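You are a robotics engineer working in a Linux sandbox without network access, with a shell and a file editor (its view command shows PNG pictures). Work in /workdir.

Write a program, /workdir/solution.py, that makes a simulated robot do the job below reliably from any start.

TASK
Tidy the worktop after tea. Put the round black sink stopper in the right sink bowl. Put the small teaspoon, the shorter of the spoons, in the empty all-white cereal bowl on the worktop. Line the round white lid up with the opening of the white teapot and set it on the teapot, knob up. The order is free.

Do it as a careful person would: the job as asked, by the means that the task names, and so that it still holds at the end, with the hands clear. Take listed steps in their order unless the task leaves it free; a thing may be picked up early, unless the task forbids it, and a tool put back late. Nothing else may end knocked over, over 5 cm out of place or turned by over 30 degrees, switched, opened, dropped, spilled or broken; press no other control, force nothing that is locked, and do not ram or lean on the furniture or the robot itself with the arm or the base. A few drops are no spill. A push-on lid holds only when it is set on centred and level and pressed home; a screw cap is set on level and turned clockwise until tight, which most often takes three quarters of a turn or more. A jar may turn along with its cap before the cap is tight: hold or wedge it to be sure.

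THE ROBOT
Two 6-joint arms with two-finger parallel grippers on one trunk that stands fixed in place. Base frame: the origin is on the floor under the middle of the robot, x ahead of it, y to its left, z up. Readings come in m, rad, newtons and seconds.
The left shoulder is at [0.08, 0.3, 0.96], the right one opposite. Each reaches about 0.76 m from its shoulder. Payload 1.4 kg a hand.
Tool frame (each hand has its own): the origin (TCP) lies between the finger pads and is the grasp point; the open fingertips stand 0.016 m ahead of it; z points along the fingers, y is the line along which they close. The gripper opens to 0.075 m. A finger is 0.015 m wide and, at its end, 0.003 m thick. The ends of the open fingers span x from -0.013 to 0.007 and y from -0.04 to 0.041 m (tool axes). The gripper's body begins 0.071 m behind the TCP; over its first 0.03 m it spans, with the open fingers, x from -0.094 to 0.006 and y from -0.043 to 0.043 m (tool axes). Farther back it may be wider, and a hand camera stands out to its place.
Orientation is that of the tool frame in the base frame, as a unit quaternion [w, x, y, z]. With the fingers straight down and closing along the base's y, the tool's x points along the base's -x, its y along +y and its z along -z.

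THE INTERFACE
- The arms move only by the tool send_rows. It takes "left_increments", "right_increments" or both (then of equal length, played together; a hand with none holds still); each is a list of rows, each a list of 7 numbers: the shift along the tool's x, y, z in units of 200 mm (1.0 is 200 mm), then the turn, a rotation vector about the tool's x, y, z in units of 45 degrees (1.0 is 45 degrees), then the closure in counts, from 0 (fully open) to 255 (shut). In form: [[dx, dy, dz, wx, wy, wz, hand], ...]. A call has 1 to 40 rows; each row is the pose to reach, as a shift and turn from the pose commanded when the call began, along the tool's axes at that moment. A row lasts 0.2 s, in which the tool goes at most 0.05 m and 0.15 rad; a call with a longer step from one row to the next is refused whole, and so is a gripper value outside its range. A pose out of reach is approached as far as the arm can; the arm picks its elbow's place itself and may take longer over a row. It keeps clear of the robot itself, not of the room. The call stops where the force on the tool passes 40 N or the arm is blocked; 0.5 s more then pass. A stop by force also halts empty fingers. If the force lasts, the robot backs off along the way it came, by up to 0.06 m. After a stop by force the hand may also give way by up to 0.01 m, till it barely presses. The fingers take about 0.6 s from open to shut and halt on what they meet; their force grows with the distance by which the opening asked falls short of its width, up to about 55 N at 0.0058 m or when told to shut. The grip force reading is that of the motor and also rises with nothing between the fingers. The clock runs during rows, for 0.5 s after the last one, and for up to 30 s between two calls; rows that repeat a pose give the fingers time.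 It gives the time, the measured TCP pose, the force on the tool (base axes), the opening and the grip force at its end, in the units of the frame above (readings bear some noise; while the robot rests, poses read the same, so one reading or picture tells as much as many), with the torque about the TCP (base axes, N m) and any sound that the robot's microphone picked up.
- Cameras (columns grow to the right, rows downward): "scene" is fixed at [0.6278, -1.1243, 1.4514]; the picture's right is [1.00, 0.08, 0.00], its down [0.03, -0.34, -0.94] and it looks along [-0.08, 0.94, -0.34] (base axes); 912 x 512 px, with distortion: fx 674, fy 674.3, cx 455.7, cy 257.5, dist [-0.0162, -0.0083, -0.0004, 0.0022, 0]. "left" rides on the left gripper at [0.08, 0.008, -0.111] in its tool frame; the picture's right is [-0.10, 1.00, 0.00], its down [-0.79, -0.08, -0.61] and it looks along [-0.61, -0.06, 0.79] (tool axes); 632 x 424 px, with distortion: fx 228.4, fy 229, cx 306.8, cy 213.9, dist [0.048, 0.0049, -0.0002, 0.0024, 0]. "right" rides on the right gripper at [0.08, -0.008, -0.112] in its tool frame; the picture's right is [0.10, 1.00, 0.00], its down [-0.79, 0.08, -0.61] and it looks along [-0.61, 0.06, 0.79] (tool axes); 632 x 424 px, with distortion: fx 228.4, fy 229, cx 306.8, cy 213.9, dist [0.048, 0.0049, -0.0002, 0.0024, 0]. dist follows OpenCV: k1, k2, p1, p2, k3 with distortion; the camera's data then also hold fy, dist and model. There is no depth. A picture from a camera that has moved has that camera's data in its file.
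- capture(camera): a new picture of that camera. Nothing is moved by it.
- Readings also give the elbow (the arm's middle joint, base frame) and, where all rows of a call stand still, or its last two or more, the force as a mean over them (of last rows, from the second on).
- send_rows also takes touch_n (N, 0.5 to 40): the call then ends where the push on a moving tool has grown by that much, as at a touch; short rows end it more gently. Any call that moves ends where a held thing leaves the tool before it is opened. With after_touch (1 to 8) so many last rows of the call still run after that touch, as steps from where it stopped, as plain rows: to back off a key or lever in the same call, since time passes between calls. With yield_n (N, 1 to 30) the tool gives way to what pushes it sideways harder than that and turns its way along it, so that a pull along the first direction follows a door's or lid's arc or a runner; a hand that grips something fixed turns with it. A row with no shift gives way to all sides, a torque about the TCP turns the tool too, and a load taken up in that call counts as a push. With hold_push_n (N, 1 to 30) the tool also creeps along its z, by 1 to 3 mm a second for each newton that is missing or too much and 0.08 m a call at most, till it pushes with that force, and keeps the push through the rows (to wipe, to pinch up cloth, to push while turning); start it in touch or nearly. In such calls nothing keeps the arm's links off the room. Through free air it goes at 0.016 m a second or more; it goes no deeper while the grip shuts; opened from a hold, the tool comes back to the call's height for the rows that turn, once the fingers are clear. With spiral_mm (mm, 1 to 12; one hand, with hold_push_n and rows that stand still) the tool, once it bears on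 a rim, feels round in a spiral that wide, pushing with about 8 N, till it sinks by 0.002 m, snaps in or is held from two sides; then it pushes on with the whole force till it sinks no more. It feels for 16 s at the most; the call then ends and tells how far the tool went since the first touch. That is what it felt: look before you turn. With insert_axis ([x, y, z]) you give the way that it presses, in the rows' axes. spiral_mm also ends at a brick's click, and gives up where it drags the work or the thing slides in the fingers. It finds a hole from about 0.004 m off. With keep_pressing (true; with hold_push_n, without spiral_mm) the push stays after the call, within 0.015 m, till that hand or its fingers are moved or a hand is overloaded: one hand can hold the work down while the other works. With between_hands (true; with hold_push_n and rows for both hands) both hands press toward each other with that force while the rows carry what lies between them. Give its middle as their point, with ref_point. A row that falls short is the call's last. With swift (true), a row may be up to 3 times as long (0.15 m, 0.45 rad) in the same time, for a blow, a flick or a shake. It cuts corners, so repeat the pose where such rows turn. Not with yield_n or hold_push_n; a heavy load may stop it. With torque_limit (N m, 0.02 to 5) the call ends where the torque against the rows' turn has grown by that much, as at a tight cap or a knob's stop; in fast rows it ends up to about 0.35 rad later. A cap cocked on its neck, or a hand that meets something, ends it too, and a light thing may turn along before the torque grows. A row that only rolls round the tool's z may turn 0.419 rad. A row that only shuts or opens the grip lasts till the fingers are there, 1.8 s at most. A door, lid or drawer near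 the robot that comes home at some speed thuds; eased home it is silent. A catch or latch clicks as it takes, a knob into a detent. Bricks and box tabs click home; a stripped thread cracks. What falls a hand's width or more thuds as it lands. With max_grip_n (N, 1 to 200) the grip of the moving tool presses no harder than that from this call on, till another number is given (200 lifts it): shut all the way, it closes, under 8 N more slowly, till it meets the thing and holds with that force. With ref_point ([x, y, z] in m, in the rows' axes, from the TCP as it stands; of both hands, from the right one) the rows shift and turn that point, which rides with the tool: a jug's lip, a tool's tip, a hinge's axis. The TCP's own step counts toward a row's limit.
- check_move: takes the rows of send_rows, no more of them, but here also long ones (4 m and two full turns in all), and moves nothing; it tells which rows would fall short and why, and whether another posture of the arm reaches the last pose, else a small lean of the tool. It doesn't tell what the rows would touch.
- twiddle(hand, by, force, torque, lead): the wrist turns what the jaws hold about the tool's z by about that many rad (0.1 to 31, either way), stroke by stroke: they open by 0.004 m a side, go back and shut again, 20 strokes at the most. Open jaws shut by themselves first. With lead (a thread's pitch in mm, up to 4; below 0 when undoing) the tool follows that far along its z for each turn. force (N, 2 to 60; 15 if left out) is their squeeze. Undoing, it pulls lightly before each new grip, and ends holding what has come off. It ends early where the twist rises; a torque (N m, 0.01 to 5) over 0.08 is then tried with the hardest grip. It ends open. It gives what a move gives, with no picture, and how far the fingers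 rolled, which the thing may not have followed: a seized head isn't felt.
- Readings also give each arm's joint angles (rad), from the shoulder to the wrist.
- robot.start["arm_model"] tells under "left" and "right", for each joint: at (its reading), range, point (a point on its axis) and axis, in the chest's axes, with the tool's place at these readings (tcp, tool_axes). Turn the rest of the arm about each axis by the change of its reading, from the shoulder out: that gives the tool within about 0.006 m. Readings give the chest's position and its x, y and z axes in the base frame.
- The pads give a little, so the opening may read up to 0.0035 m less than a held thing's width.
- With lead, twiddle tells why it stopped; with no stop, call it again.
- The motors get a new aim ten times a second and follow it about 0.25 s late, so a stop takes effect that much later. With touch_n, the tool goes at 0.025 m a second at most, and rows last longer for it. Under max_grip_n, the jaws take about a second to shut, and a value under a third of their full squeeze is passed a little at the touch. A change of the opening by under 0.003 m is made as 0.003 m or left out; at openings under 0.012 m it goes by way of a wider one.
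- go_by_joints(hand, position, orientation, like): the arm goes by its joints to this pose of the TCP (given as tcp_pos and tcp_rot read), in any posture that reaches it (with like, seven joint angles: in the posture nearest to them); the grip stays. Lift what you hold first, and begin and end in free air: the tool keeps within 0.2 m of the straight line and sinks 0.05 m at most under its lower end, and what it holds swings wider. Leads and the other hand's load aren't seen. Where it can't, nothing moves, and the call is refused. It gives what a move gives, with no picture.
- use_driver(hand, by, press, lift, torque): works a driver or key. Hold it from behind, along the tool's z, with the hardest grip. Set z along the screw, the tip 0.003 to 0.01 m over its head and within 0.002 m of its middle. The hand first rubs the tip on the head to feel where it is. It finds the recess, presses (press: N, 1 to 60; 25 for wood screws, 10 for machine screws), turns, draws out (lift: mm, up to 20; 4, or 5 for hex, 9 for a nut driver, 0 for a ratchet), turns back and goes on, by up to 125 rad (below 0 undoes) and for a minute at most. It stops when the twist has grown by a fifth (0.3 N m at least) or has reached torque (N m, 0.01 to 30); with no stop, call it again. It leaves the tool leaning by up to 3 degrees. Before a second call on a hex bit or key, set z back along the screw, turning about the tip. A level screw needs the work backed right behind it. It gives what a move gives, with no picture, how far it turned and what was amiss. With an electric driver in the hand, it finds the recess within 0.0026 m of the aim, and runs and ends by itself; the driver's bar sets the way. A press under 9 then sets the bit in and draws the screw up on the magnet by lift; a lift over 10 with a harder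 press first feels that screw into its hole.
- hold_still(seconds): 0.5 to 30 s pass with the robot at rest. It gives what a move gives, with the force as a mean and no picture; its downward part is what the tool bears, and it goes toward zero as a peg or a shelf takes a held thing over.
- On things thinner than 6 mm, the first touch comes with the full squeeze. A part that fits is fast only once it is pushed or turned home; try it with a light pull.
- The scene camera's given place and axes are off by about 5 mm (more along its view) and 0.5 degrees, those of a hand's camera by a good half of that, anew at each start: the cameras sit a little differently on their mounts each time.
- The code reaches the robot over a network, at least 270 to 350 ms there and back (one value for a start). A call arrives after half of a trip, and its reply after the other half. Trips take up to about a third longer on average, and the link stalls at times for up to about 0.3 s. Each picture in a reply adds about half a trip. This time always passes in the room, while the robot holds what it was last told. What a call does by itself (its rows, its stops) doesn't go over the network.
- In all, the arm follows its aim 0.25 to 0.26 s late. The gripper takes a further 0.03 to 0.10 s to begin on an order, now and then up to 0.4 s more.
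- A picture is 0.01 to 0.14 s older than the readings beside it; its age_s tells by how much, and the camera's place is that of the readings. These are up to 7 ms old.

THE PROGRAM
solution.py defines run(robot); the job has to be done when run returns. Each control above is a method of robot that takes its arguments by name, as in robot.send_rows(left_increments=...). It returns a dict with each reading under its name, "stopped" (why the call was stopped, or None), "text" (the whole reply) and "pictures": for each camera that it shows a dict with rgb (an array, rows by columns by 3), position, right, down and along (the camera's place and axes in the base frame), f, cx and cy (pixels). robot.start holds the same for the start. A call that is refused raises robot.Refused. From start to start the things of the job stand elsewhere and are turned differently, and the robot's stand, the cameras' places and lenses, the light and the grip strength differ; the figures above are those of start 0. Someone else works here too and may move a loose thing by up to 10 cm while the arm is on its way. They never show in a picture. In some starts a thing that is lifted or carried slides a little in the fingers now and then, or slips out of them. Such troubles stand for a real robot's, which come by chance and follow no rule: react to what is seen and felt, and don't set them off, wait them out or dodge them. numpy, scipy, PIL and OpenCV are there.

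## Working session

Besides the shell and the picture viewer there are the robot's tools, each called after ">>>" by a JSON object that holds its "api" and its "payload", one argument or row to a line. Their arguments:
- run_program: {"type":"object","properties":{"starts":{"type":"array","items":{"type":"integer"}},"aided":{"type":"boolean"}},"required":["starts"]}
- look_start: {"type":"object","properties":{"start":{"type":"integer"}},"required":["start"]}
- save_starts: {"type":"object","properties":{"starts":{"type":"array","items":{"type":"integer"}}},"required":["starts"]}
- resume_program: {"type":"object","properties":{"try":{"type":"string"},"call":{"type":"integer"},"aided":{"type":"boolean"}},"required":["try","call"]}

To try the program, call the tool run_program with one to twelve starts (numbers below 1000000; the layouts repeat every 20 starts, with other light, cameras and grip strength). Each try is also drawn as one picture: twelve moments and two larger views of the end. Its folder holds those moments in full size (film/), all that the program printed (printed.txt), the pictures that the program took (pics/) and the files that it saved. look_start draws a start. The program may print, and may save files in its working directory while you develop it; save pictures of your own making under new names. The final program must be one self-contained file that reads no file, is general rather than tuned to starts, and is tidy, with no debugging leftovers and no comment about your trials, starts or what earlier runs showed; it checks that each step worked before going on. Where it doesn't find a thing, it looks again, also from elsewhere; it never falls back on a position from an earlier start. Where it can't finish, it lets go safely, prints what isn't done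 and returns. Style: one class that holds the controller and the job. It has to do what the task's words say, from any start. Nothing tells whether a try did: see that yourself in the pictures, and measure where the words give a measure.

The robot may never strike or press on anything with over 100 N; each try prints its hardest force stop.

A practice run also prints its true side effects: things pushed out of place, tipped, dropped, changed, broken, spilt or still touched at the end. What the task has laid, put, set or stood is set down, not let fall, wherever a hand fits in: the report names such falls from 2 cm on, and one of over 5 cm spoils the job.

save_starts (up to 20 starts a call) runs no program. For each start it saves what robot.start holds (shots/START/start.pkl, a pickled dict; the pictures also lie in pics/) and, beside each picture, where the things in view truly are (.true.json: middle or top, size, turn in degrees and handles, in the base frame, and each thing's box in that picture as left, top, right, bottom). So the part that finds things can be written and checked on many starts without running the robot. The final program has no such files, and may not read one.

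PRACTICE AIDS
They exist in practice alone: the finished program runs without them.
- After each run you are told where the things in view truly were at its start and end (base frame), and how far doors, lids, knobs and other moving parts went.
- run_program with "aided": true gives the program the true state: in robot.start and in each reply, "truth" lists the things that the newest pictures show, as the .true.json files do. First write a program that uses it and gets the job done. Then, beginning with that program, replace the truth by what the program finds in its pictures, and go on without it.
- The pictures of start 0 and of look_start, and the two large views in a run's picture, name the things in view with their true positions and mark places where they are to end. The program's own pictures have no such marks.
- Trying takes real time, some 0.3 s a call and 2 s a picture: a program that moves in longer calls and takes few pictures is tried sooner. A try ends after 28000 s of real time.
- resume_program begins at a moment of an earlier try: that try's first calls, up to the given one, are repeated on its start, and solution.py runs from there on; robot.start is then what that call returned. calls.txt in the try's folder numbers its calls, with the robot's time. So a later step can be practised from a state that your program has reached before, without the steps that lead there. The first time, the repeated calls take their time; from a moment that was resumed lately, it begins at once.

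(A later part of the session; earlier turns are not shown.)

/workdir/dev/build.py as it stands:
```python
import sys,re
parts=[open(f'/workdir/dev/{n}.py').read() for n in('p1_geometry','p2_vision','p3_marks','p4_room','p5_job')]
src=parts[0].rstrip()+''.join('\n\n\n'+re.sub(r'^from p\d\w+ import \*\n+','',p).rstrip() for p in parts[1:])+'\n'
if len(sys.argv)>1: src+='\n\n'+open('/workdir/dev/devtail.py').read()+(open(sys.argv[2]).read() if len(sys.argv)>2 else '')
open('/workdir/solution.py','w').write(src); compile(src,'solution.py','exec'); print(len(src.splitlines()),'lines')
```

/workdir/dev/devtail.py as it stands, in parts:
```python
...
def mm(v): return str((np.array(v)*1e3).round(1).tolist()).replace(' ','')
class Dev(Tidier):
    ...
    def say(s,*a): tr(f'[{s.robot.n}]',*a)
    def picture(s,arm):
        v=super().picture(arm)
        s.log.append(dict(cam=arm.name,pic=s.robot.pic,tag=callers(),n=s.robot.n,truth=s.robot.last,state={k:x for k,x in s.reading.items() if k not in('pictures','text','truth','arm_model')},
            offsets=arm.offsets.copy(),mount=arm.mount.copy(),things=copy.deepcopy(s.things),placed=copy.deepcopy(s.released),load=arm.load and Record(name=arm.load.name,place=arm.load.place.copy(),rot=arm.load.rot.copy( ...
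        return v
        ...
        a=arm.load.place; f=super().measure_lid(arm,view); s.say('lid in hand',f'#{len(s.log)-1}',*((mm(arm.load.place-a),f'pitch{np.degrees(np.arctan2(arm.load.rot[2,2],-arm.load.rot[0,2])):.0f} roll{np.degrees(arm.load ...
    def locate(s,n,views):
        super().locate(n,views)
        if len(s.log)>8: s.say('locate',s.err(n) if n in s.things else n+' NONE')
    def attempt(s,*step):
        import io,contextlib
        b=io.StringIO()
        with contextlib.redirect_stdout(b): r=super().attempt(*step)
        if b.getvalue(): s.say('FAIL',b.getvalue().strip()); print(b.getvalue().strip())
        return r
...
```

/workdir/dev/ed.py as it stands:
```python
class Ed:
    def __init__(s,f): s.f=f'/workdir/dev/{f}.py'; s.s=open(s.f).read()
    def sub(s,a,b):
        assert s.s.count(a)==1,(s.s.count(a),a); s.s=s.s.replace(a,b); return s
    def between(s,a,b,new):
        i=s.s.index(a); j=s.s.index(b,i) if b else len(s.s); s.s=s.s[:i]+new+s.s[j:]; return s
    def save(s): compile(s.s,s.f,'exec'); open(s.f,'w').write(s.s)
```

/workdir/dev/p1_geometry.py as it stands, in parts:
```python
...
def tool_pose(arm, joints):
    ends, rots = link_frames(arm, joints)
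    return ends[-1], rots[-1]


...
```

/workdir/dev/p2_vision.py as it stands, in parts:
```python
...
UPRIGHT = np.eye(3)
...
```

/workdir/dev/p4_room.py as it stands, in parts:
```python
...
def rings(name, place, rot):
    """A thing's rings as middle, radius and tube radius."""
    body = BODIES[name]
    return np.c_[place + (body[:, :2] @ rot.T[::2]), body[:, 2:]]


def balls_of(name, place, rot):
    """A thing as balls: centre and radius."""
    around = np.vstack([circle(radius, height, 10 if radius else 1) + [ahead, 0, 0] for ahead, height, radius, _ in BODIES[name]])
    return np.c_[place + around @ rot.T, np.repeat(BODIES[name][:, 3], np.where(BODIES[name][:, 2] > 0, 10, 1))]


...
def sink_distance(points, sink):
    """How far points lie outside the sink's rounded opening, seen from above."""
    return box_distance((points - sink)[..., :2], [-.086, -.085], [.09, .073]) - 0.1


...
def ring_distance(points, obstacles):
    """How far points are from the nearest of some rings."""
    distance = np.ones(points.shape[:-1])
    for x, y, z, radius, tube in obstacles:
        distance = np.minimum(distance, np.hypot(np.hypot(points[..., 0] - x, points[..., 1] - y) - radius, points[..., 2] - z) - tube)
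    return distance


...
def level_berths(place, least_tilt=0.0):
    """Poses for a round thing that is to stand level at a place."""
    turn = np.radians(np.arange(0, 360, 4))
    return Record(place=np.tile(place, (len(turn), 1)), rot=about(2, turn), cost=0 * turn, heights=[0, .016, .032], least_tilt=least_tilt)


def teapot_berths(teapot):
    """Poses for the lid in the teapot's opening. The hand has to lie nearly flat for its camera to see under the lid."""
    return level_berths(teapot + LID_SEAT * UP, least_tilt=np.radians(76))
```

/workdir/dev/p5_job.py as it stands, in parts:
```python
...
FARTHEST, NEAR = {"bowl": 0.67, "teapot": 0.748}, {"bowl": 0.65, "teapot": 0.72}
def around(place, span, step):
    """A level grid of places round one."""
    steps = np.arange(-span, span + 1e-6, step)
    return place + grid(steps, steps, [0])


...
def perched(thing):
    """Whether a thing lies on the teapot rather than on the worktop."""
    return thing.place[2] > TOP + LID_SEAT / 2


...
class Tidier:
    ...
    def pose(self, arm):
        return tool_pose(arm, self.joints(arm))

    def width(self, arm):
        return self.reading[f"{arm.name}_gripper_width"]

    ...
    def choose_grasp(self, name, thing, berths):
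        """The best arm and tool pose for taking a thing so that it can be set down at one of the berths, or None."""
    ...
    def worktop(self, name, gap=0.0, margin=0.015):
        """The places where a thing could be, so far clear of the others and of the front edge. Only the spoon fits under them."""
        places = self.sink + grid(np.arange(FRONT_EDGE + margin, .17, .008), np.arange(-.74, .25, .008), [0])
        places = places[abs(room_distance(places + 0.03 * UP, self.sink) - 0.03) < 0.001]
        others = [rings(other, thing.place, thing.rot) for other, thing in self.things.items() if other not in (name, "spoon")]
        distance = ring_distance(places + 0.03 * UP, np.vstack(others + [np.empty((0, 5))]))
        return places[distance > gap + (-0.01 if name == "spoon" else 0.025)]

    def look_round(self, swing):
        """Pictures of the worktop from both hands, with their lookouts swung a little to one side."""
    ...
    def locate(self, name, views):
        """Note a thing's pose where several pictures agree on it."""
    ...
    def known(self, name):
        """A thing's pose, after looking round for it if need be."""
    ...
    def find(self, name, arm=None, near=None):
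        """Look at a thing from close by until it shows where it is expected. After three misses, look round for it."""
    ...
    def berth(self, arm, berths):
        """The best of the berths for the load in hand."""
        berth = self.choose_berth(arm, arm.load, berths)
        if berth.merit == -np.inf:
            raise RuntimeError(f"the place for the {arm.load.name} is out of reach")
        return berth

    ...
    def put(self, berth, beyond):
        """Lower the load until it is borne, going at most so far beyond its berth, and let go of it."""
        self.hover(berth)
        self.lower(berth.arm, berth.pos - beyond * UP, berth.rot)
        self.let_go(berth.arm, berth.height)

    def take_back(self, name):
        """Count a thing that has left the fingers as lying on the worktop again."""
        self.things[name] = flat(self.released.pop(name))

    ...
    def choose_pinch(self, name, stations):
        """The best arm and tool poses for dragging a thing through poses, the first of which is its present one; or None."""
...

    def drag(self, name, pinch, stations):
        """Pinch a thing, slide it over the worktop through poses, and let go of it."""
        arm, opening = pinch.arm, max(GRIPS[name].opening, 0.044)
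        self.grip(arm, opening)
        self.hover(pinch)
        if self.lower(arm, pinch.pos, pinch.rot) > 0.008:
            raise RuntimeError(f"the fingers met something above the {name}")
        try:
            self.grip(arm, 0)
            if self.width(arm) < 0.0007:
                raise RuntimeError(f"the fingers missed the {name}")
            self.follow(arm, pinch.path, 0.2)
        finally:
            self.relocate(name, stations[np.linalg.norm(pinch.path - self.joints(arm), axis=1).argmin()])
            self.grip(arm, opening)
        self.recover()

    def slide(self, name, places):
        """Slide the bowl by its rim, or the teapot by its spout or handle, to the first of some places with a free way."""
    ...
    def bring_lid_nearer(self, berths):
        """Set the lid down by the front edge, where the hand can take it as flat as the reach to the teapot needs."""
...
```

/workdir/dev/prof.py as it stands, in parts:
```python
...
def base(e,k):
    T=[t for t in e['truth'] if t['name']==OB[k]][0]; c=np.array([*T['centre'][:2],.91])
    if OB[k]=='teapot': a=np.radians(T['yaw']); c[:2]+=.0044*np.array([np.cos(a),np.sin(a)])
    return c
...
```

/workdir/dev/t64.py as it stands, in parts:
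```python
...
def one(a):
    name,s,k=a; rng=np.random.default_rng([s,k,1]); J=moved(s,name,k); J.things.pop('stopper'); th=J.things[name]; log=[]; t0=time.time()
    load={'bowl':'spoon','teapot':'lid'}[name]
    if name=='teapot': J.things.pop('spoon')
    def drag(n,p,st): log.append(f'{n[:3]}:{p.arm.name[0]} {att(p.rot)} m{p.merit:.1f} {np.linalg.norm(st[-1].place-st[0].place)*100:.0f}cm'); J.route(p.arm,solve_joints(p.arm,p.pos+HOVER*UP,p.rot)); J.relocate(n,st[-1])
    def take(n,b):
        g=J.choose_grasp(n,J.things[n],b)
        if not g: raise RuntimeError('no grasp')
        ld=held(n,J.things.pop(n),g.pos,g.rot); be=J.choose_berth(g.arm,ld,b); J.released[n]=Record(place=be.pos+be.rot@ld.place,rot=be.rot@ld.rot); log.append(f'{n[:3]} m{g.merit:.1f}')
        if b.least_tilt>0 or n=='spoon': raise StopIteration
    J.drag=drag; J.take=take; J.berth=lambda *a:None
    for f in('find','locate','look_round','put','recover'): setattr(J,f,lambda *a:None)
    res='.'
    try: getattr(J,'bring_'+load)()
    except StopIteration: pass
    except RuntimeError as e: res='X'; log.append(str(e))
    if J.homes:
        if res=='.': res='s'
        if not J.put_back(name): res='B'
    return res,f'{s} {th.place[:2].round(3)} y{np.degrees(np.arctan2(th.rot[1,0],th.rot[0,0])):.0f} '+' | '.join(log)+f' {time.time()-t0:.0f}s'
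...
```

```bash
cd /workdir/dev; python - <<'E'
from ed import Ed
Ed('p4_room').sub("ahead=.071, height=.05, depth=.005,","ahead=.071, height=.053, depth=.002,").sub("for tilt in range(30, 61, 6)","for tilt in range(30, 71, 5)").save()
e=Ed('p5_job')
e.between('''    def slide(self, name, places):''','''    def put_back''','''    def slide(self, name, places):
        """Slide the bowl by its rim, or the teapot by its spout or handle, to the first of some places with a free way."""
        def room(way):
            gaps = ring_distance(way[:, None] + balls[:, :3], np.vstack(others + [np.empty((0, 5))])) - balls[:, 3]
            return min(gaps.min(), sink_distance(way, self.sink).min() - 0.045)

        thing, balls = self.things[name], balls_of(name, 0, self.things[name].rot)
        others = [rings(key, other.place, other.rot) for key, other in self.things.items() if key != name]
        needed = min(room(np.array([thing.place, self.homes[name]])) - 0.002, 0.01)
        for way in (np.linspace(thing.place, place, 5) for place in places):
            stations = [Record(place=place, rot=thing.rot) for place in way]
            if room(way) > needed and (pinch := self.choose_pinch(name, stations)):
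                return self.drag(name, pinch, stations)
        raise RuntimeError(f"there is no way to slide the {name}")

    def span(self, places):
        """How far places are from the nearer arm's base."""
        return np.min([np.linalg.norm((places - arm.base)[..., :2], axis=-1) for arm in self.arms], 0)

    def draw_nearer(self, name, suits=lambda: True):
        """Slide the bowl or the teapot toward the robot, to a place that suits, and note where it stood.

        The teapot goes lengthwise if it can, lest it swing round. Only a look round shows how it is turned."""
        def look_afresh():
            if name == "teapot":
                self.locate(name, self.look_round(self.random.uniform(-0.1, 0.1)))
            self.find(name)
            return self.things[name]

        def would_suit(place):
            self.things[name] = Record(place=place, rot=thing.rot)
            verdict, self.things[name] = suits(), thing
            return verdict

        thing = look_afresh()
        self.homes.setdefault(name, thing.place)
        places = around(thing.place, 0.15, 0.015)
        places = places[self.span(places) < NEAR[name]]
        effort = np.linalg.norm((places - thing.place) @ thing.rot * [1, 4 if name == "teapot" else 1, 1], axis=1)
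        self.slide(name, filter(would_suit, places[np.argsort(effort)[:40]]))
        if self.span(look_afresh().place) > FARTHEST[name]:
            raise RuntimeError(f"the {name} has not come near enough")

''')
e.sub('''            self.find("spoon")
            self.draw_nearer("bowl")
''','''            self.find("spoon")
            if self.span(self.things["bowl"].place) > FARTHEST["bowl"]:
                self.draw_nearer("bowl")
''')
e.between('''    def bring_lid_nearer(self, berths):''','''    def measure_lid''','''    def lid_stand(self):
        """From where the lid can be taken to the teapot: as it stands, or else by the front edge, where the hand can lie flatter."""
        lid, berths = self.known("lid"), teapot_berths(self.known("teapot").place)
        places = self.worktop("lid", 0.055, 0.055)
        places = sorted(places[places[:, 0] == places[0, 0]][::4], key=lambda place: np.linalg.norm(place - lid.place))
        stands = ([] if perched(lid) else [lid]) + [Record(place=place, rot=UPRIGHT) for place in places]
        return next((stand for stand in stands if self.choose_grasp("lid", stand, berths)), None)

    def prepare_lid(self):
        """Move the teapot, the lid or both if the lid can't be taken to the teapot as they stand."""
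        if self.lid_stand() is not self.things["lid"] and not perched(self.things["lid"]):
            self.find("lid")
            if self.span(self.things["teapot"].place) > FARTHEST["teapot"] or not self.lid_stand():
                self.draw_nearer("teapot", self.lid_stand)
        stand = self.lid_stand()
        if not stand:
            raise RuntimeError("the teapot is out of reach")
        if stand is not self.things["lid"]:
            berths = level_berths(stand.place)
            self.put(self.berth(self.take("lid", berths), berths), 0.008)
            self.take_back("lid")

''')
e.between('''        self.draw_nearer("teapot")
        berths = teapot_berths(self.things["teapot"].place)''','''        for allowance in''','''        self.prepare_lid()
        arm = self.take("lid", teapot_berths(self.things["teapot"].place))
''')
e.save()
E
sed -i "s/for f in('find','locate','look_round','put','recover')/for f in('find','locate','look_round','put','recover')/" t64.py
time timeout 500 python t64.py teapot 5 | cut -c1-150 | grep -v "^s.*m1.[0-9].*m1.[0-9]"; time timeout 500 python t64.py bowl 5 | grep -v "^s.*bow.*m1.[0-9].*spo m[123]"
```

```text
.s.s........s.s....ssss...sss.XssXs...s...sss.....sssXs..s........ss.ss.s..s...........s..........s.
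s 0 [0.793 0.003] y10 tea:r h19 t67 l0 m0.4 8cm | lid m3.2 | tea:r h10 t75 l0 m0.7 8cm 4s
s 3 [ 0.807 -0.081] y-15 tea:r h-6 t75 l0 m0.2 8cm | lid m3.3 | tea:r h-6 t75 l0 m0.2 8cm 3s
s 4 [ 0.798 -0.026] y-12 tea:l h-30 t75 l0 m-1.2 9cm | lid m3.3 | tea:l h-12 t75 l0 m0.7 9cm 4s
s 5 [ 0.739 -0.083] y5 tea:r h5 t51 l0 m1.1 2cm | lid m2.5 14s
X 6 [ 0.811 -0.054] y-17 there is no way to slide the teapot 7s
s 6 [ 0.814 -0.005] y-19 tea:l h-28 t75 l0 m0.2 11cm | lid m3.4 | tea:l h-19 t75 l0 m0.7 11cm 6s
s 6 [ 0.799 -0.11 ] y-22 tea:r h-4 t75 l0 m-1.8 12cm | lid m3.4 | tea:r h-13 t75 l0 m0.2 12cm 6s
X 6 [ 0.805 -0.071] y-27 there is no way to slide the teapot 8s
s 6 [ 0.798 -0.05 ] y-6 tea:r h12 t67 l0 m-0.6 8cm | lid m3.4 | tea:r h-6 t75 l0 m0.7 8cm 4s
s 8 [ 0.796 -0.028] y3 tea:r h12 t67 l0 m0.5 8cm | lid m3.3 | tea:r h12 t67 l0 m0.9 8cm 4s
X 10 [ 0.81  -0.055] y161 there is no way to slide the teapot 11s
s 10 [ 0.761 -0.114] y-174 tea:r h6 t59 l0 m1.8 2cm | lid m2.1 10s
sssss.....sssss................ssss...s............................s.................s.ss......sss.s
s 0 [ 0.764 -0.157] y-107 bow:r h-32 t71 l14 m0.4 8cm | spo m1.9 | bow:r h-17 t71 l14 m0.8 8cm 1s
s 2 [ 0.77  -0.247] y-87 bow:r h48 t66 l-14 m0.8 8cm | spo m2.3 | bow:r h-27 t66 l14 m1.6 8cm 2s
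s 13 [ 0.72  -0.162] y167 bow:r h-13 t61 l14 m1.8 3cm | spo m-4.7 | bow:r h-13 t61 l14 m1.8 3cm 2s
s 19 [ 0.761 -0.127] y-107 bow:r h-17 t71 l14 m0.8 8cm | spo m2.6 | bow:r h-17 t71 l14 m0.8 8cm 3s
s 19 [ 0.76  -0.131] y-98 bow:r h-23 t71 l14 m0.8 8cm | spo m2.9 | bow:r h-8 t71 l14 m0.8 8cm 2s
real	1m35.338s
user	3m0.400s
sys	0m2.523s

real	0m51.914s
user	1m37.537s
sys	0m1.740s
```

```bash
cd /workdir/dev; python - <<'E'
from ed import Ed
e=Ed('p5_job')
e.between('''        if self.lid_stand() is not self.things["lid"] and not perched''','''        stand = self.lid_stand()
        if not stand''','''        if not perched(self.known("lid")):
            if self.lid_stand() is not self.things["lid"]:
                self.find("lid")
            if not self.lid_stand() or self.span(self.things["teapot"].place) > FARTHEST["teapot"]:
                self.draw_nearer("teapot", self.lid_stand)
''').save()
s=open('devtail.py').read()
if 'def drag' not in s:
    s=s.replace("    def locate(s,n,views):","""    def drag(s,n,p,st):
        z=p.rot[:,2]; s.say('drag',n,p.arm.name[0],f'h{np.degrees(np.arctan2(z[1],z[0])):.0f} t{np.degrees(np.arccos(-z[2])):.0f} m{p.merit:.1f}',st[0].place[:2],'->',st[-1].place[:2]); super().drag(n,p,st)
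    def follow(s,arm,q,pace=1.0):
        super().follow(arm,q,pace)
        if pace==.2:
            s.say('dragged',mm(s.pose(arm)[0]-tool_pose(arm,q[-1])[0]),'F',np.round(s.reading[arm.name+'_contact_force']).astype(int),s.width(arm)); s.picture(arm)
    def locate(s,n,views):""")
    open('devtail.py','w').write(s)
E
cat patch_move.py | head -20; cat > patch_far.py <<'E'

_survey=Dev.survey
def survey(s):
    _survey(s)
    for n,ds in(('teapot',(.075,.06,.045)),('bowl',(.08,.065,.05,.04))):
        s.attempt(lambda:s.find(n)); t=s.things[n]; s.homes[n]=t.place; d=t.rot[:,0]*np.sign(t.rot[0,0]) if n=='teapot' else np.array([1.,0,0])
        s.attempt(lambda:s.slide(n,[t.place+k*d for k in ds if n=='teapot' or (t.place+k*d)[0]<s.sink[0]+.065])); s.attempt(s.recover); s.homes.clear()
    s.say('pushed out',s.things['teapot'].place,s.things['bowl'].place)
Dev.survey=survey
_tidy=Dev.tidy
Dev.tidy=lambda s,n,b,c: n=='stopper' or _tidy(s,n,b,c)
E
python build.py dev patch_far.py; cat sm.py | head -30
```

```text
import os
_rng=np.random.default_rng(int(os.getcwd().split('start')[-1])); _done=set()
def _shift(s,n):
    if n in _done or n not in s.things: return
    _done.add(n); t=s.things[n]
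    for _ in range(200):
        p=t.place+_rng.uniform(.03,.1)*level(_rng.uniform(0,6.28)); bl=balls_of(n,p,t.rot)
        oth=np.vstack([rings(k,o.place,o.rot) for k,o in s.things.items() if k!=n])
        if (ring_distance(bl[:,:3],oth)-bl[:,3]).min()>.01 and abs(room_distance(np.c_[bl[:,:2],0*bl[:,0]+TOP+.02],s.sink)-.02).max()<.002 and p[0]<.76: break
    s.say('INJECT',n,mm(p-t.place)); s.things[n]=Record(place=p,rot=t.rot)
def _wrap(fn,which):
    old=getattr(Dev,fn)
    def f(s,*a):
        _shift(s,which(a)); return old(s,*a)
    setattr(Dev,fn,f)
_wrap('reach_for',lambda a:a[0]); _wrap('line_up',lambda a:'teapot'); _wrap('aim_at',lambda a:a[1])
1588 lines
# python sm.py run : the noteworthy lines of each trace
import sys,glob,re
for d in sorted(glob.glob(f'/workdir/runs/{int(sys.argv[1]):03d}_start*')):
    try: L=open(d+'/trace.txt').read().splitlines()
    except OSError: continue
    print('==',d.split('/')[-1],L[-1],'| grips',*[l.split()[-1] for l in L if ' grip ' in l],'| lowers',*[re.search(r',([-\d.]+)\] push',l)[1] for l in L if ' lower ' in l],'|',*[l.split()[0][0]+l.split()[1] for l in L if l.split()[0] in('dish','rim','seam')])
    for l in L:
        if re.search('INJECT|MISSED|FAIL|OTHER|STOP|locate|SOUND|False',l) or ('TRUTH' in l and not re.search(r'> \[[^]]*, (0.694|1.039|0.9[56]\d*)\]',l)): print('   ',l.strip()[:140])
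```

>>> {"api": "run_program", "payload": {
  "starts": [4000,4019,4006],
  "aided": true
}}

```text
start 4000: the program ran to its end; ended at 321 s after 144 calls; force stops 0; side effects: none; picture: runs/029_start4000/film.png
truly, at the start (base frame, m): sink stopper middle [0.427, 0.199, 0.918], turned 68.0 degrees; teaspoon middle [0.532, -0.207, 0.917], turned -73.0 degrees; cereal bowl middle [0.7, -0.18, 0.944], turned -90.0 degrees; teapot lid middle [0.436, -0.019, 0.93], turned -46.0 degrees; teapot middle [0.696, -0.01, 0.969], turned 0.0 degrees; dishwasher program dial middle [0.39, -0.221, 0.777], turned to 0.0 degrees (shut 0.0, open 240.0); dishwasher start button middle [0.399, -0.499, 0.771], slid to -0.0 (shut 0.0, open 0.002); dirty mug middle [0.53, -0.518, 0.957], turned -90.0 degrees; dirty mug middle [0.51, -0.668, 0.957], turned -90.0 degrees; right sink cupboard door middle [0.411, 0.219, 0.495], turned to 0.0 degrees (shut 0.0, open 100.0); dirty fork middle [0.672, -0.49, 0.921], turned -86.0 degrees; dishwasher door middle [0.436, -0.261, 0.467], turned to -0.0 degrees (shut 0.0, open 88.0)
truly, at the end (base frame, m): sink stopper middle [0.427, 0.199, 0.918], turned 68.0 degrees; teaspoon middle [0.727, -0.174, 0.958], turned -154.0 degrees; cereal bowl middle [0.7, -0.18, 0.944], turned -90.0 degrees; teapot lid middle [0.685, -0.005, 1.039], turned -30.0 degrees; teapot middle [0.681, -0.004, 0.969], turned -1.0 degrees; dirty mug middle [0.53, -0.518, 0.957], turned -90.0 degrees; dishwasher start button middle [0.399, -0.499, 0.771], slid to -0.0 (shut 0.0, open 0.002); dishwasher program dial middle [0.39, -0.221, 0.777], turned to 0.0 degrees (shut 0.0, open 240.0); dishwasher power button middle [0.399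, -0.163, 0.771], slid to -0.0 (shut 0.0, open 0.002); dirty mug middle [0.51, -0.668, 0.957], turned -90.0 degrees
truly, parts that move: dishwasher program dial turns from 0 (shut) to 240 (open) degrees: 0 at the start, 0 to 0 on the way, 0 at the end; dishwasher start button slides from 0 (shut) to 2 (open) mm: -0 at the start, -0 to -0 on the way, -0 at the end; right sink cupboard door turns from 0 (shut) to 100 (open) degrees: 0 at the start, 0 to 0 on the way, 0 at the end; dishwasher door turns from 0 (shut) to 88 (open) degrees: -0 at the start, -0 to -0 on the way, -0 at the end; dishwasher power button slides from 0 (shut) to 2 (open) mm: -0 at the start, -0 to -0 on the way, -0 at the end; tap spout turns from -50 (shut) to 50 (open) degrees: 50 at the start, 50 to 50 on the way, 50 at the end; disposer button slides from 0 (shut) to 6 (open) mm: -0 at the start, -0 to -0 on the way, -0 at the end; soap pump slides from 0 (shut) to 14 (open) mm: -0 at the start, -0 to -0 on the way, -0 at the end
Trouble: there is no way to slide the bowl.
Done.

start 4019: the program ran to its end; ended at 568 s after 252 calls; force stops 0; side effects: teapot was pushed out of place; picture: runs/029_start4019/film.png
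truly, at the start (base frame, m): sink stopper middle [0.436, 0.284, 0.918], turned -36.0 degrees; teaspoon middle [0.506, -0.172, 0.917], turned 172.0 degrees; cereal bowl middle [0.7, -0.18, 0.944], turned -90.0 degrees; teapot lid middle [0.451, 0.085, 0.93], turned 111.0 degrees; teapot middle [0.701, 0.033, 0.969], turned 178.0 degrees; dishwasher program dial middle [0.39, -0.221, 0.777], turned to 0.0 degrees (shut 0.0, open 240.0); dishwasher power button middle [0.399, -0.163, 0.771], slid to -0.0 (shut 0.0, open 0.002); dishwasher start button middle [0.399, -0.499, 0.771], slid to -0.0 (shut 0.0, open 0.002); dirty mug middle [0.53, -0.518, 0.957], turned -90.0 degrees; left sink cupboard door middle [0.411, 0.573, 0.495], turned to 0.0 degrees (shut 0.0, open 88.0); dirty mug middle [0.51, -0.668, 0.957], turned -90.0 degrees; dirty fork middle [0.672, -0.49, 0.921], turned -86.0 degrees; dishwasher door middle [0.436, -0.261, 0.467], turned to -0.0 degrees (shut 0.0, open 88.0)
truly, at the end (base frame, m): sink stopper middle [0.436, 0.284, 0.918], turned -36.0 degrees; cereal bowl middle [0.722, -0.161, 0.944], turned -86.0 degrees; teapot lid middle [0.751, 0.017, 1.039], turned 114.0 degrees; teapot middle [0.753, 0.016, 0.969], turned 179.0 degrees; dirty mug middle [0.53, -0.518, 0.957], turned -90.0 degrees; dishwasher program dial middle [0.39, -0.221, 0.777], turned to 0.0 degrees (shut 0.0, open 240.0); dishwasher start button middle [0.399, -0.499, 0.771], slid to -0.0 (shut 0.0, open 0.002); dishwasher power button middle [0.399, -0.163, 0.771], slid to -0.0 (shut 0.0, open 0.002); dirty mug middle [0.51, -0.668, 0.957], turned -90.0 degrees
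truly, parts that move: dishwasher program dial turns from 0 (shut) to 240 (open) degrees: 0 at the start, 0 to 0 on the way, 0 at the end; dishwasher power button slides from 0 (shut) to 2 (open) mm: -0 at the start, -0 to -0 on the way, -0 at the end; dishwasher start button slides from 0 (shut) to 2 (open) mm: -0 at the start, -0 to -0 on the way, -0 at the end; left sink cupboard door turns from 0 (shut) to 88 (open) degrees: 0 at the start, 0 to 0 on the way, 0 at the end; dishwasher door turns from 0 (shut) to 88 (open) degrees: -0 at the start, -0 to -0 on the way, -0 at the end; tap spout turns from -50 (shut) to 50 (open) degrees: 50 at the start, 50 to 50 on the way, 50 at the end; disposer button slides from 0 (shut) to 6 (open) mm: -0 at the start, -0 to -0 on the way, -0 at the end; soap pump slides from 0 (shut) to 14 (open) mm: -0 at the start, -0 to -0 on the way, -0 at the end
Done.

start 4006: the program ran to its end; ended at 401 s after 176 calls; force stops 0; side effects: bowl was pushed out of place; picture: runs/029_start4006/film.png
truly, at the start (base frame, m): sink stopper middle [0.479, 0.287, 0.918], turned 57.0 degrees; teaspoon middle [0.472, -0.263, 0.917], turned -74.0 degrees; cereal bowl middle [0.689, -0.246, 0.944], turned 85.0 degrees; teapot lid middle [0.526, 0.014, 0.93], turned 163.0 degrees; teapot middle [0.739, -0.027, 0.969], turned -12.0 degrees; dishwasher program dial middle [0.44, -0.271, 0.777], turned to 0.0 degrees (shut 0.0, open 240.0); dishwasher power button middle [0.449, -0.213, 0.771], slid to -0.0 (shut 0.0, open 0.002); dishwasher start button middle [0.449, -0.549, 0.771], slid to -0.0 (shut 0.0, open 0.002); dirty mug middle [0.58, -0.568, 0.957], turned -90.0 degrees; right sink cupboard door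 middle [0.461, 0.169, 0.495], turned to 0.0 degrees (shut 0.0, open 100.0)
truly, at the end (base frame, m): sink stopper middle [0.479, 0.287, 0.918], turned 57.0 degrees; right sink bowl top [0.725, 0.227, 0.686], turned -90.0 degrees; teaspoon middle [0.779, -0.253, 0.957], turned -176.0 degrees; cereal bowl middle [0.751, -0.247, 0.944], turned 88.0 degrees; teapot lid middle [0.744, -0.03, 1.039], turned 179.0 degrees; teapot middle [0.739, -0.027, 0.969], turned -12.0 degrees; dishwasher program dial middle [0.44, -0.271, 0.777], turned to 0.0 degrees (shut 0.0, open 240.0); dishwasher power button middle [0.449, -0.213, 0.771], slid to -0.0 (shut 0.0, open 0.002); dirty mug middle [0.58, -0.568, 0.957], turned -90.0 degrees; dishwasher start button middle [0.449, -0.549, 0.771], slid to -0.0 (shut 0.0, open 0.002)
truly, parts that move: dishwasher program dial turns from 0 (shut) to 240 (open) degrees: 0 at the start, 0 to 0 on the way, 0 at the end; dishwasher power button slides from 0 (shut) to 2 (open) mm: -0 at the start, -0 to -0 on the way, -0 at the end; dishwasher start button slides from 0 (shut) to 2 (open) mm: -0 at the start, -0 to -0 on the way, -0 at the end; right sink cupboard door turns from 0 (shut) to 100 (open) degrees: 0 at the start, 0 to 0 on the way, 0 at the end; disposer button slides from 0 (shut) to 6 (open) mm: -0 at the start, -0 to -0 on the way, -0 at the end; soap pump slides from 0 (shut) to 14 (open) mm: -0 at the start, -0 to -0 on the way, -0 at the end; soap pump collar turns from 0 (shut) to 70 (open) degrees: 0 at the start, 0 to 0 on the way, 0 at the end; tap spout turns from -50 (shut) to 50 (open) degrees: 50 at the start, 50 to 50 on the way, 50 at the end
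Trouble: there is no way to slide the teapot.
Done.
```

```bash
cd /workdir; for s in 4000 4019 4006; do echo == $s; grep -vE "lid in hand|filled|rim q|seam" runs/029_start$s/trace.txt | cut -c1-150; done
```

```text
== 4000
[28] survey 8 [0.68 0.28] teapot e[5,1,1] yaw0 | bowl e[5,1,0] | lid e[5,1,0] | stopper e[5,3,0] yaw-89 | spoon e[5,-2,0] yaw-0
   [30] TRUTH teapot [0.696, -0.01, 0.969] -> [0.615, 0.004, 0.969] -1.0 0
[30] look #8 r teapot MISSED
[32] look #9 r teapot e[5,4,1] yaw1 q0.81 d0.31
[36] look #10 l teapot MISSED
[38] look #11 l teapot e[7,1,3] yaw1 q0.70 d0.29
[38] drag teapot l h0 t59 m1.6 [0.626 0.005] -> [0.701 0.005]
[51] lower 10 [-0.4,-0.0,1.0] push [ 1  0 -7] F [-5  5  0]
[52] grip 0.0257
[54] dragged [-8.6,-2.6,-1.9] F [-8  4 -2] 0.0257
   [55] TRUTH teapot [0.615, 0.004, 0.969] -> [0.681, -0.004, 0.969] -1.0 0
[62] look #13 r bowl e[7,2,1] q0.93 d0.29
[62] FAIL Trouble: there is no way to slide the bowl.
[62] pushed out [0.701 0.005 0.912] [ 0.707 -0.178  0.911]
[62] FAIL Trouble: there is no way to slide the bowl.
[65] look #14 r spoon e[6,-4,0] yaw-0 q0.54 d0.20
[68] look #15 r spoon e[3,-3,0] yaw4 q0.54 d0.16
[81] lower 13 [0.6,-0.1,1.6] push [ -3  -1 -12] F [0 1 4]
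[82] grip 0.0023
[86] look #16 r bowl e[6,1,1] q0.81 d0.29
[88] look #17 r bowl MISSED
[103] lower 14 [0.2,0.2,2.9] push [ 0  0 -2] F [3 0 1]
   [108] TRUTH teaspoon [0.724, -0.171, 1.038] -> [0.727, -0.174, 0.958] -154.0 103
[108] look #18 r bowl e[8,0,1] q0.86 d0.31
[110] look #19 r lid e[4,2,2] q0.92 d0.19
[122] lower 9 [-0.5,-0.6,-1.0] push [-1  0 -4] F [0 0 3]
[123] grip 0.0187
[136] lower 7 [1.1,0.5,10.3] push [ -4  -1 -12] F [1 1 0]
   [141] TRUTH teapot lid [0.679, -0.004, 1.071] -> [0.685, -0.005, 1.039] -30.0 0
[144] end 320.4 cpu 25 pics 23
== 4019
[28] survey 8 [0.672 0.278] teapot e[-2,-1,1] yaw-1 | bowl e[-3,-1,0] | lid e[-3,0,0] | stopper e[-2,2,0] yaw6 | spoon e[-10,-2,0] yaw-1
[30] look #8 l teapot MISSED
[32] look #9 l teapot e[0,0,2] yaw-1 q0.76 d0.28
[32] drag teapot l h-3 t67 m1.0 [0.697 0.033] -> [0.772 0.03 ]
[44] lower 9 [0.1,-0.3,0.6] push [ 0  1 -7] F [0 0 1]
[45] grip 0.0163
[47] dragged [-7.8,-5.0,0.6] F [-9  4 -1] 0.0163
   [48] TRUTH teapot [0.701, 0.033, 0.969] -> [0.766, 0.022, 0.97] 177.0 1
[55] look #11 r bowl e[-4,0,0] q0.95 d0.29
[55] drag bowl r h-7 t61 m1.8 [ 0.696 -0.18 ] -> [ 0.736 -0.18 ]
[68] lower 10 [-0.9,-0.5,-2.2] push [ 1  1 -6] F [-6  0 -1]
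[69] grip 0.0046
[71] dragged [-11.3,11.3,-5.1] F [-12  -1  -1] 0.0046
   [72] TRUTH cereal bowl [0.7, -0.18, 0.944] -> [0.723, -0.161, 0.945] -86.0 2
[75] pushed out [0.772 0.03  0.911] [ 0.736 -0.18   0.91 ]
[77] look #13 r spoon e[-9,-1,0] yaw-1 q0.62 d0.18
[80] look #14 r spoon e[-6,3,0] yaw-1 q0.65 d0.16
[91] lower 11 [1.2,0.4,3.8] push [ -5  -2 -13] F [-2 -1  3]
[92] grip 0.0019
[97] look #15 r bowl e[-2,-7,2] q0.72 d0.25
[100] look #16 r bowl e[-1,-8,2] q0.82 d0.16
[113] lower 12 [-1.4,-0.4,-2.5] push [ 1  0 -8] F [-2 -1  0]
   [118] TRUTH teaspoon [0.733, -0.162, 1.026] -> [0.751, -0.166, 0.957] -177.0 36
[118] look #17 r bowl e[-1,-4,2] q0.74 d0.30
[122] look #18 l lid e[-4,-1,1] q0.94 d0.20
[149] locate teapot e[-2,-1,1] yaw0
[151] look #27 l teapot e[-2,-2,2] yaw0 q0.71 d0.36
[151] drag teapot l h-3 t67 m1.5 [0.759 0.02 ] -> [0.714 0.02 ]
[163] lower 9 [-1.0,-0.7,0.9] push [ 2  0 -4] F [-2  1  1]
[164] grip 0.0167
[165] dragged [7.0,3.2,-1.9] F [ 8 -3  0] 0.0167
   [166] TRUTH teapot [0.765, 0.022, 0.969] -> [0.728, 0.028, 0.969] 179.0 0
[197] locate teapot e[-2,-1,1] yaw1
[199] look #37 l teapot e[-1,-2,2] yaw1 q0.63 d0.29
[202] look #38 l lid e[-2,0,1] q0.87 d0.19
[215] lower 10 [-0.4,0.4,-0.2] push [-1  0 -4] F [1 1 3]
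[216] grip 0.0186
[227] lower 4 [0.1,-0.9,11.7] push [-1  2  0] F [ 2 -1  1]
   [232] TRUTH teapot lid [0.719, 0.029, 1.063] -> [0.726, 0.028, 1.039] 114.0 0
[232] drag teapot l h-0 t67 m1.9 [0.724 0.03 ] -> [0.759 0.02 ]
[242] lower 8 [-0.7,-0.1,0.3] push [ 1  0 -6] F [ 1 -1  2]
[243] grip 0.0163
[244] dragged [-7.3,-1.0,-0.3] F [-10   4  -2] 0.0163
   [245] TRUTH teapot lid [0.726, 0.028, 1.039] -> [0.753, 0.017, 1.04] 114.0 1
   [245] TRUTH teapot [0.727, 0.027, 0.969] -> [0.754, 0.016, 0.97] 179.0 1
[252] end 567.8 cpu 40 pics 43
== 4006
[28] survey 8 [0.736 0.222] teapot e[10,-7,1] yaw-0 | bowl e[8,-8,0] | lid e[11,-5,0] | stopper e[13,-2,0] yaw-6 | spoon e[6,-7,0] yaw-0
[30] look #8 r teapot e[10,-14,1] yaw-0 q0.69 d0.33
[30] FAIL Trouble: there is no way to slide the teapot.
[32] look #9 r bowl e[8,-18,1] q0.79 d0.26
[32] drag bowl r h-24 t66 m1.3 [ 0.697 -0.264] -> [ 0.777 -0.264]
[42] lower 8 [-0.3,-0.5,-0.4] push [ 0  0 -7] F [1 0 2]
[43] grip 0.0055
[45] dragged [-13.8,6.5,1.9] F [-17   1   2] 0.0052
   [46] TRUTH cereal bowl [0.689, -0.246, 0.944] -> [0.755, -0.239, 0.948] 84.0 7
[49] pushed out [ 0.753 -0.041  0.91 ] [ 0.777 -0.264  0.911]
[49] FAIL Trouble: there is no way to slide the teapot.
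   [52] TRUTH cereal bowl [0.755, -0.239, 0.948] -> [0.752, -0.241, 0.944] 89.0 0
[52] look #11 r spoon e[0,-6,0] yaw-0 q0.53 d0.14
[54] look #12 r bowl e[6,-16,1] q0.83 d0.29
[56] look #13 r bowl e[7,-19,1] q0.71 d0.28
[56] drag bowl r h24 t66 m1.8 [ 0.759 -0.26 ] -> [ 0.699 -0.26 ]
[67] lower 9 [0.2,-0.7,-0.3] push [ 0 -1  8] F [5 1 1]
[68] grip 0.0047
[70] dragged [4.8,0.0,-3.4] F [6 1 0] 0.0047
   [71] TRUTH cereal bowl [0.752, -0.241, 0.944] -> [0.697, -0.247, 0.945] 89.0 2
[76] look #15 r bowl e[9,-18,0] q0.86 d0.30
[78] look #16 r spoon e[5,-13,0] yaw-1 q0.56 d0.20
[81] look #17 r spoon e[4,-13,0] yaw0 q0.64 d0.17
[94] lower 13 [-0.0,0.2,1.0] push [-1 -1 -8] F [-3  0  3]
[95] grip 0.0018
[101] look #18 r bowl e[3,-12,-1] q0.85 d0.25
[104] look #19 r bowl e[5,-14,0] q0.97 d0.16
[115] lower 10 [1.2,-0.7,0.6] push [-4  1 -1] F [2 0 0]
   [120] TRUTH teaspoon [0.719, -0.248, 1.023] -> [0.724, -0.252, 0.957] -175.0 34
[120] look #20 r bowl e[6,-15,0] q0.76 d0.26
[122] look #21 r lid e[10,-4,3] q0.87 d0.19
[135] lower 10 [-0.2,-0.9,-0.9] push [ 0 -1 -6] F [0 1 2]
[136] grip 0.0185
[151] lower 9 [0.2,0.6,10.2] push [  2   1 -11] F [-5 -2  1]
   [156] TRUTH teapot lid [0.74, -0.028, 1.072] -> [0.744, -0.03, 1.039] 179.0 0
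[156] drag bowl r h-9 t66 m1.9 [ 0.702 -0.261] -> [ 0.759 -0.26 ]
[167] lower 9 [0.3,0.4,0.6] push [ 0 -1 -8] F [0 0 2]
[168] grip 0.0039
[170] dragged [-4.8,-1.2,-2.8] F [-9  0 -1] 0.0036
   [171] TRUTH teaspoon [0.724, -0.252, 0.957] -> [0.78, -0.252, 0.957] -175.0 34
   [171] TRUTH cereal bowl [0.696, -0.246, 0.944] -> [0.752, -0.247, 0.945] 88.0 2
[176] end 400.7 cpu 28 pics 26
```

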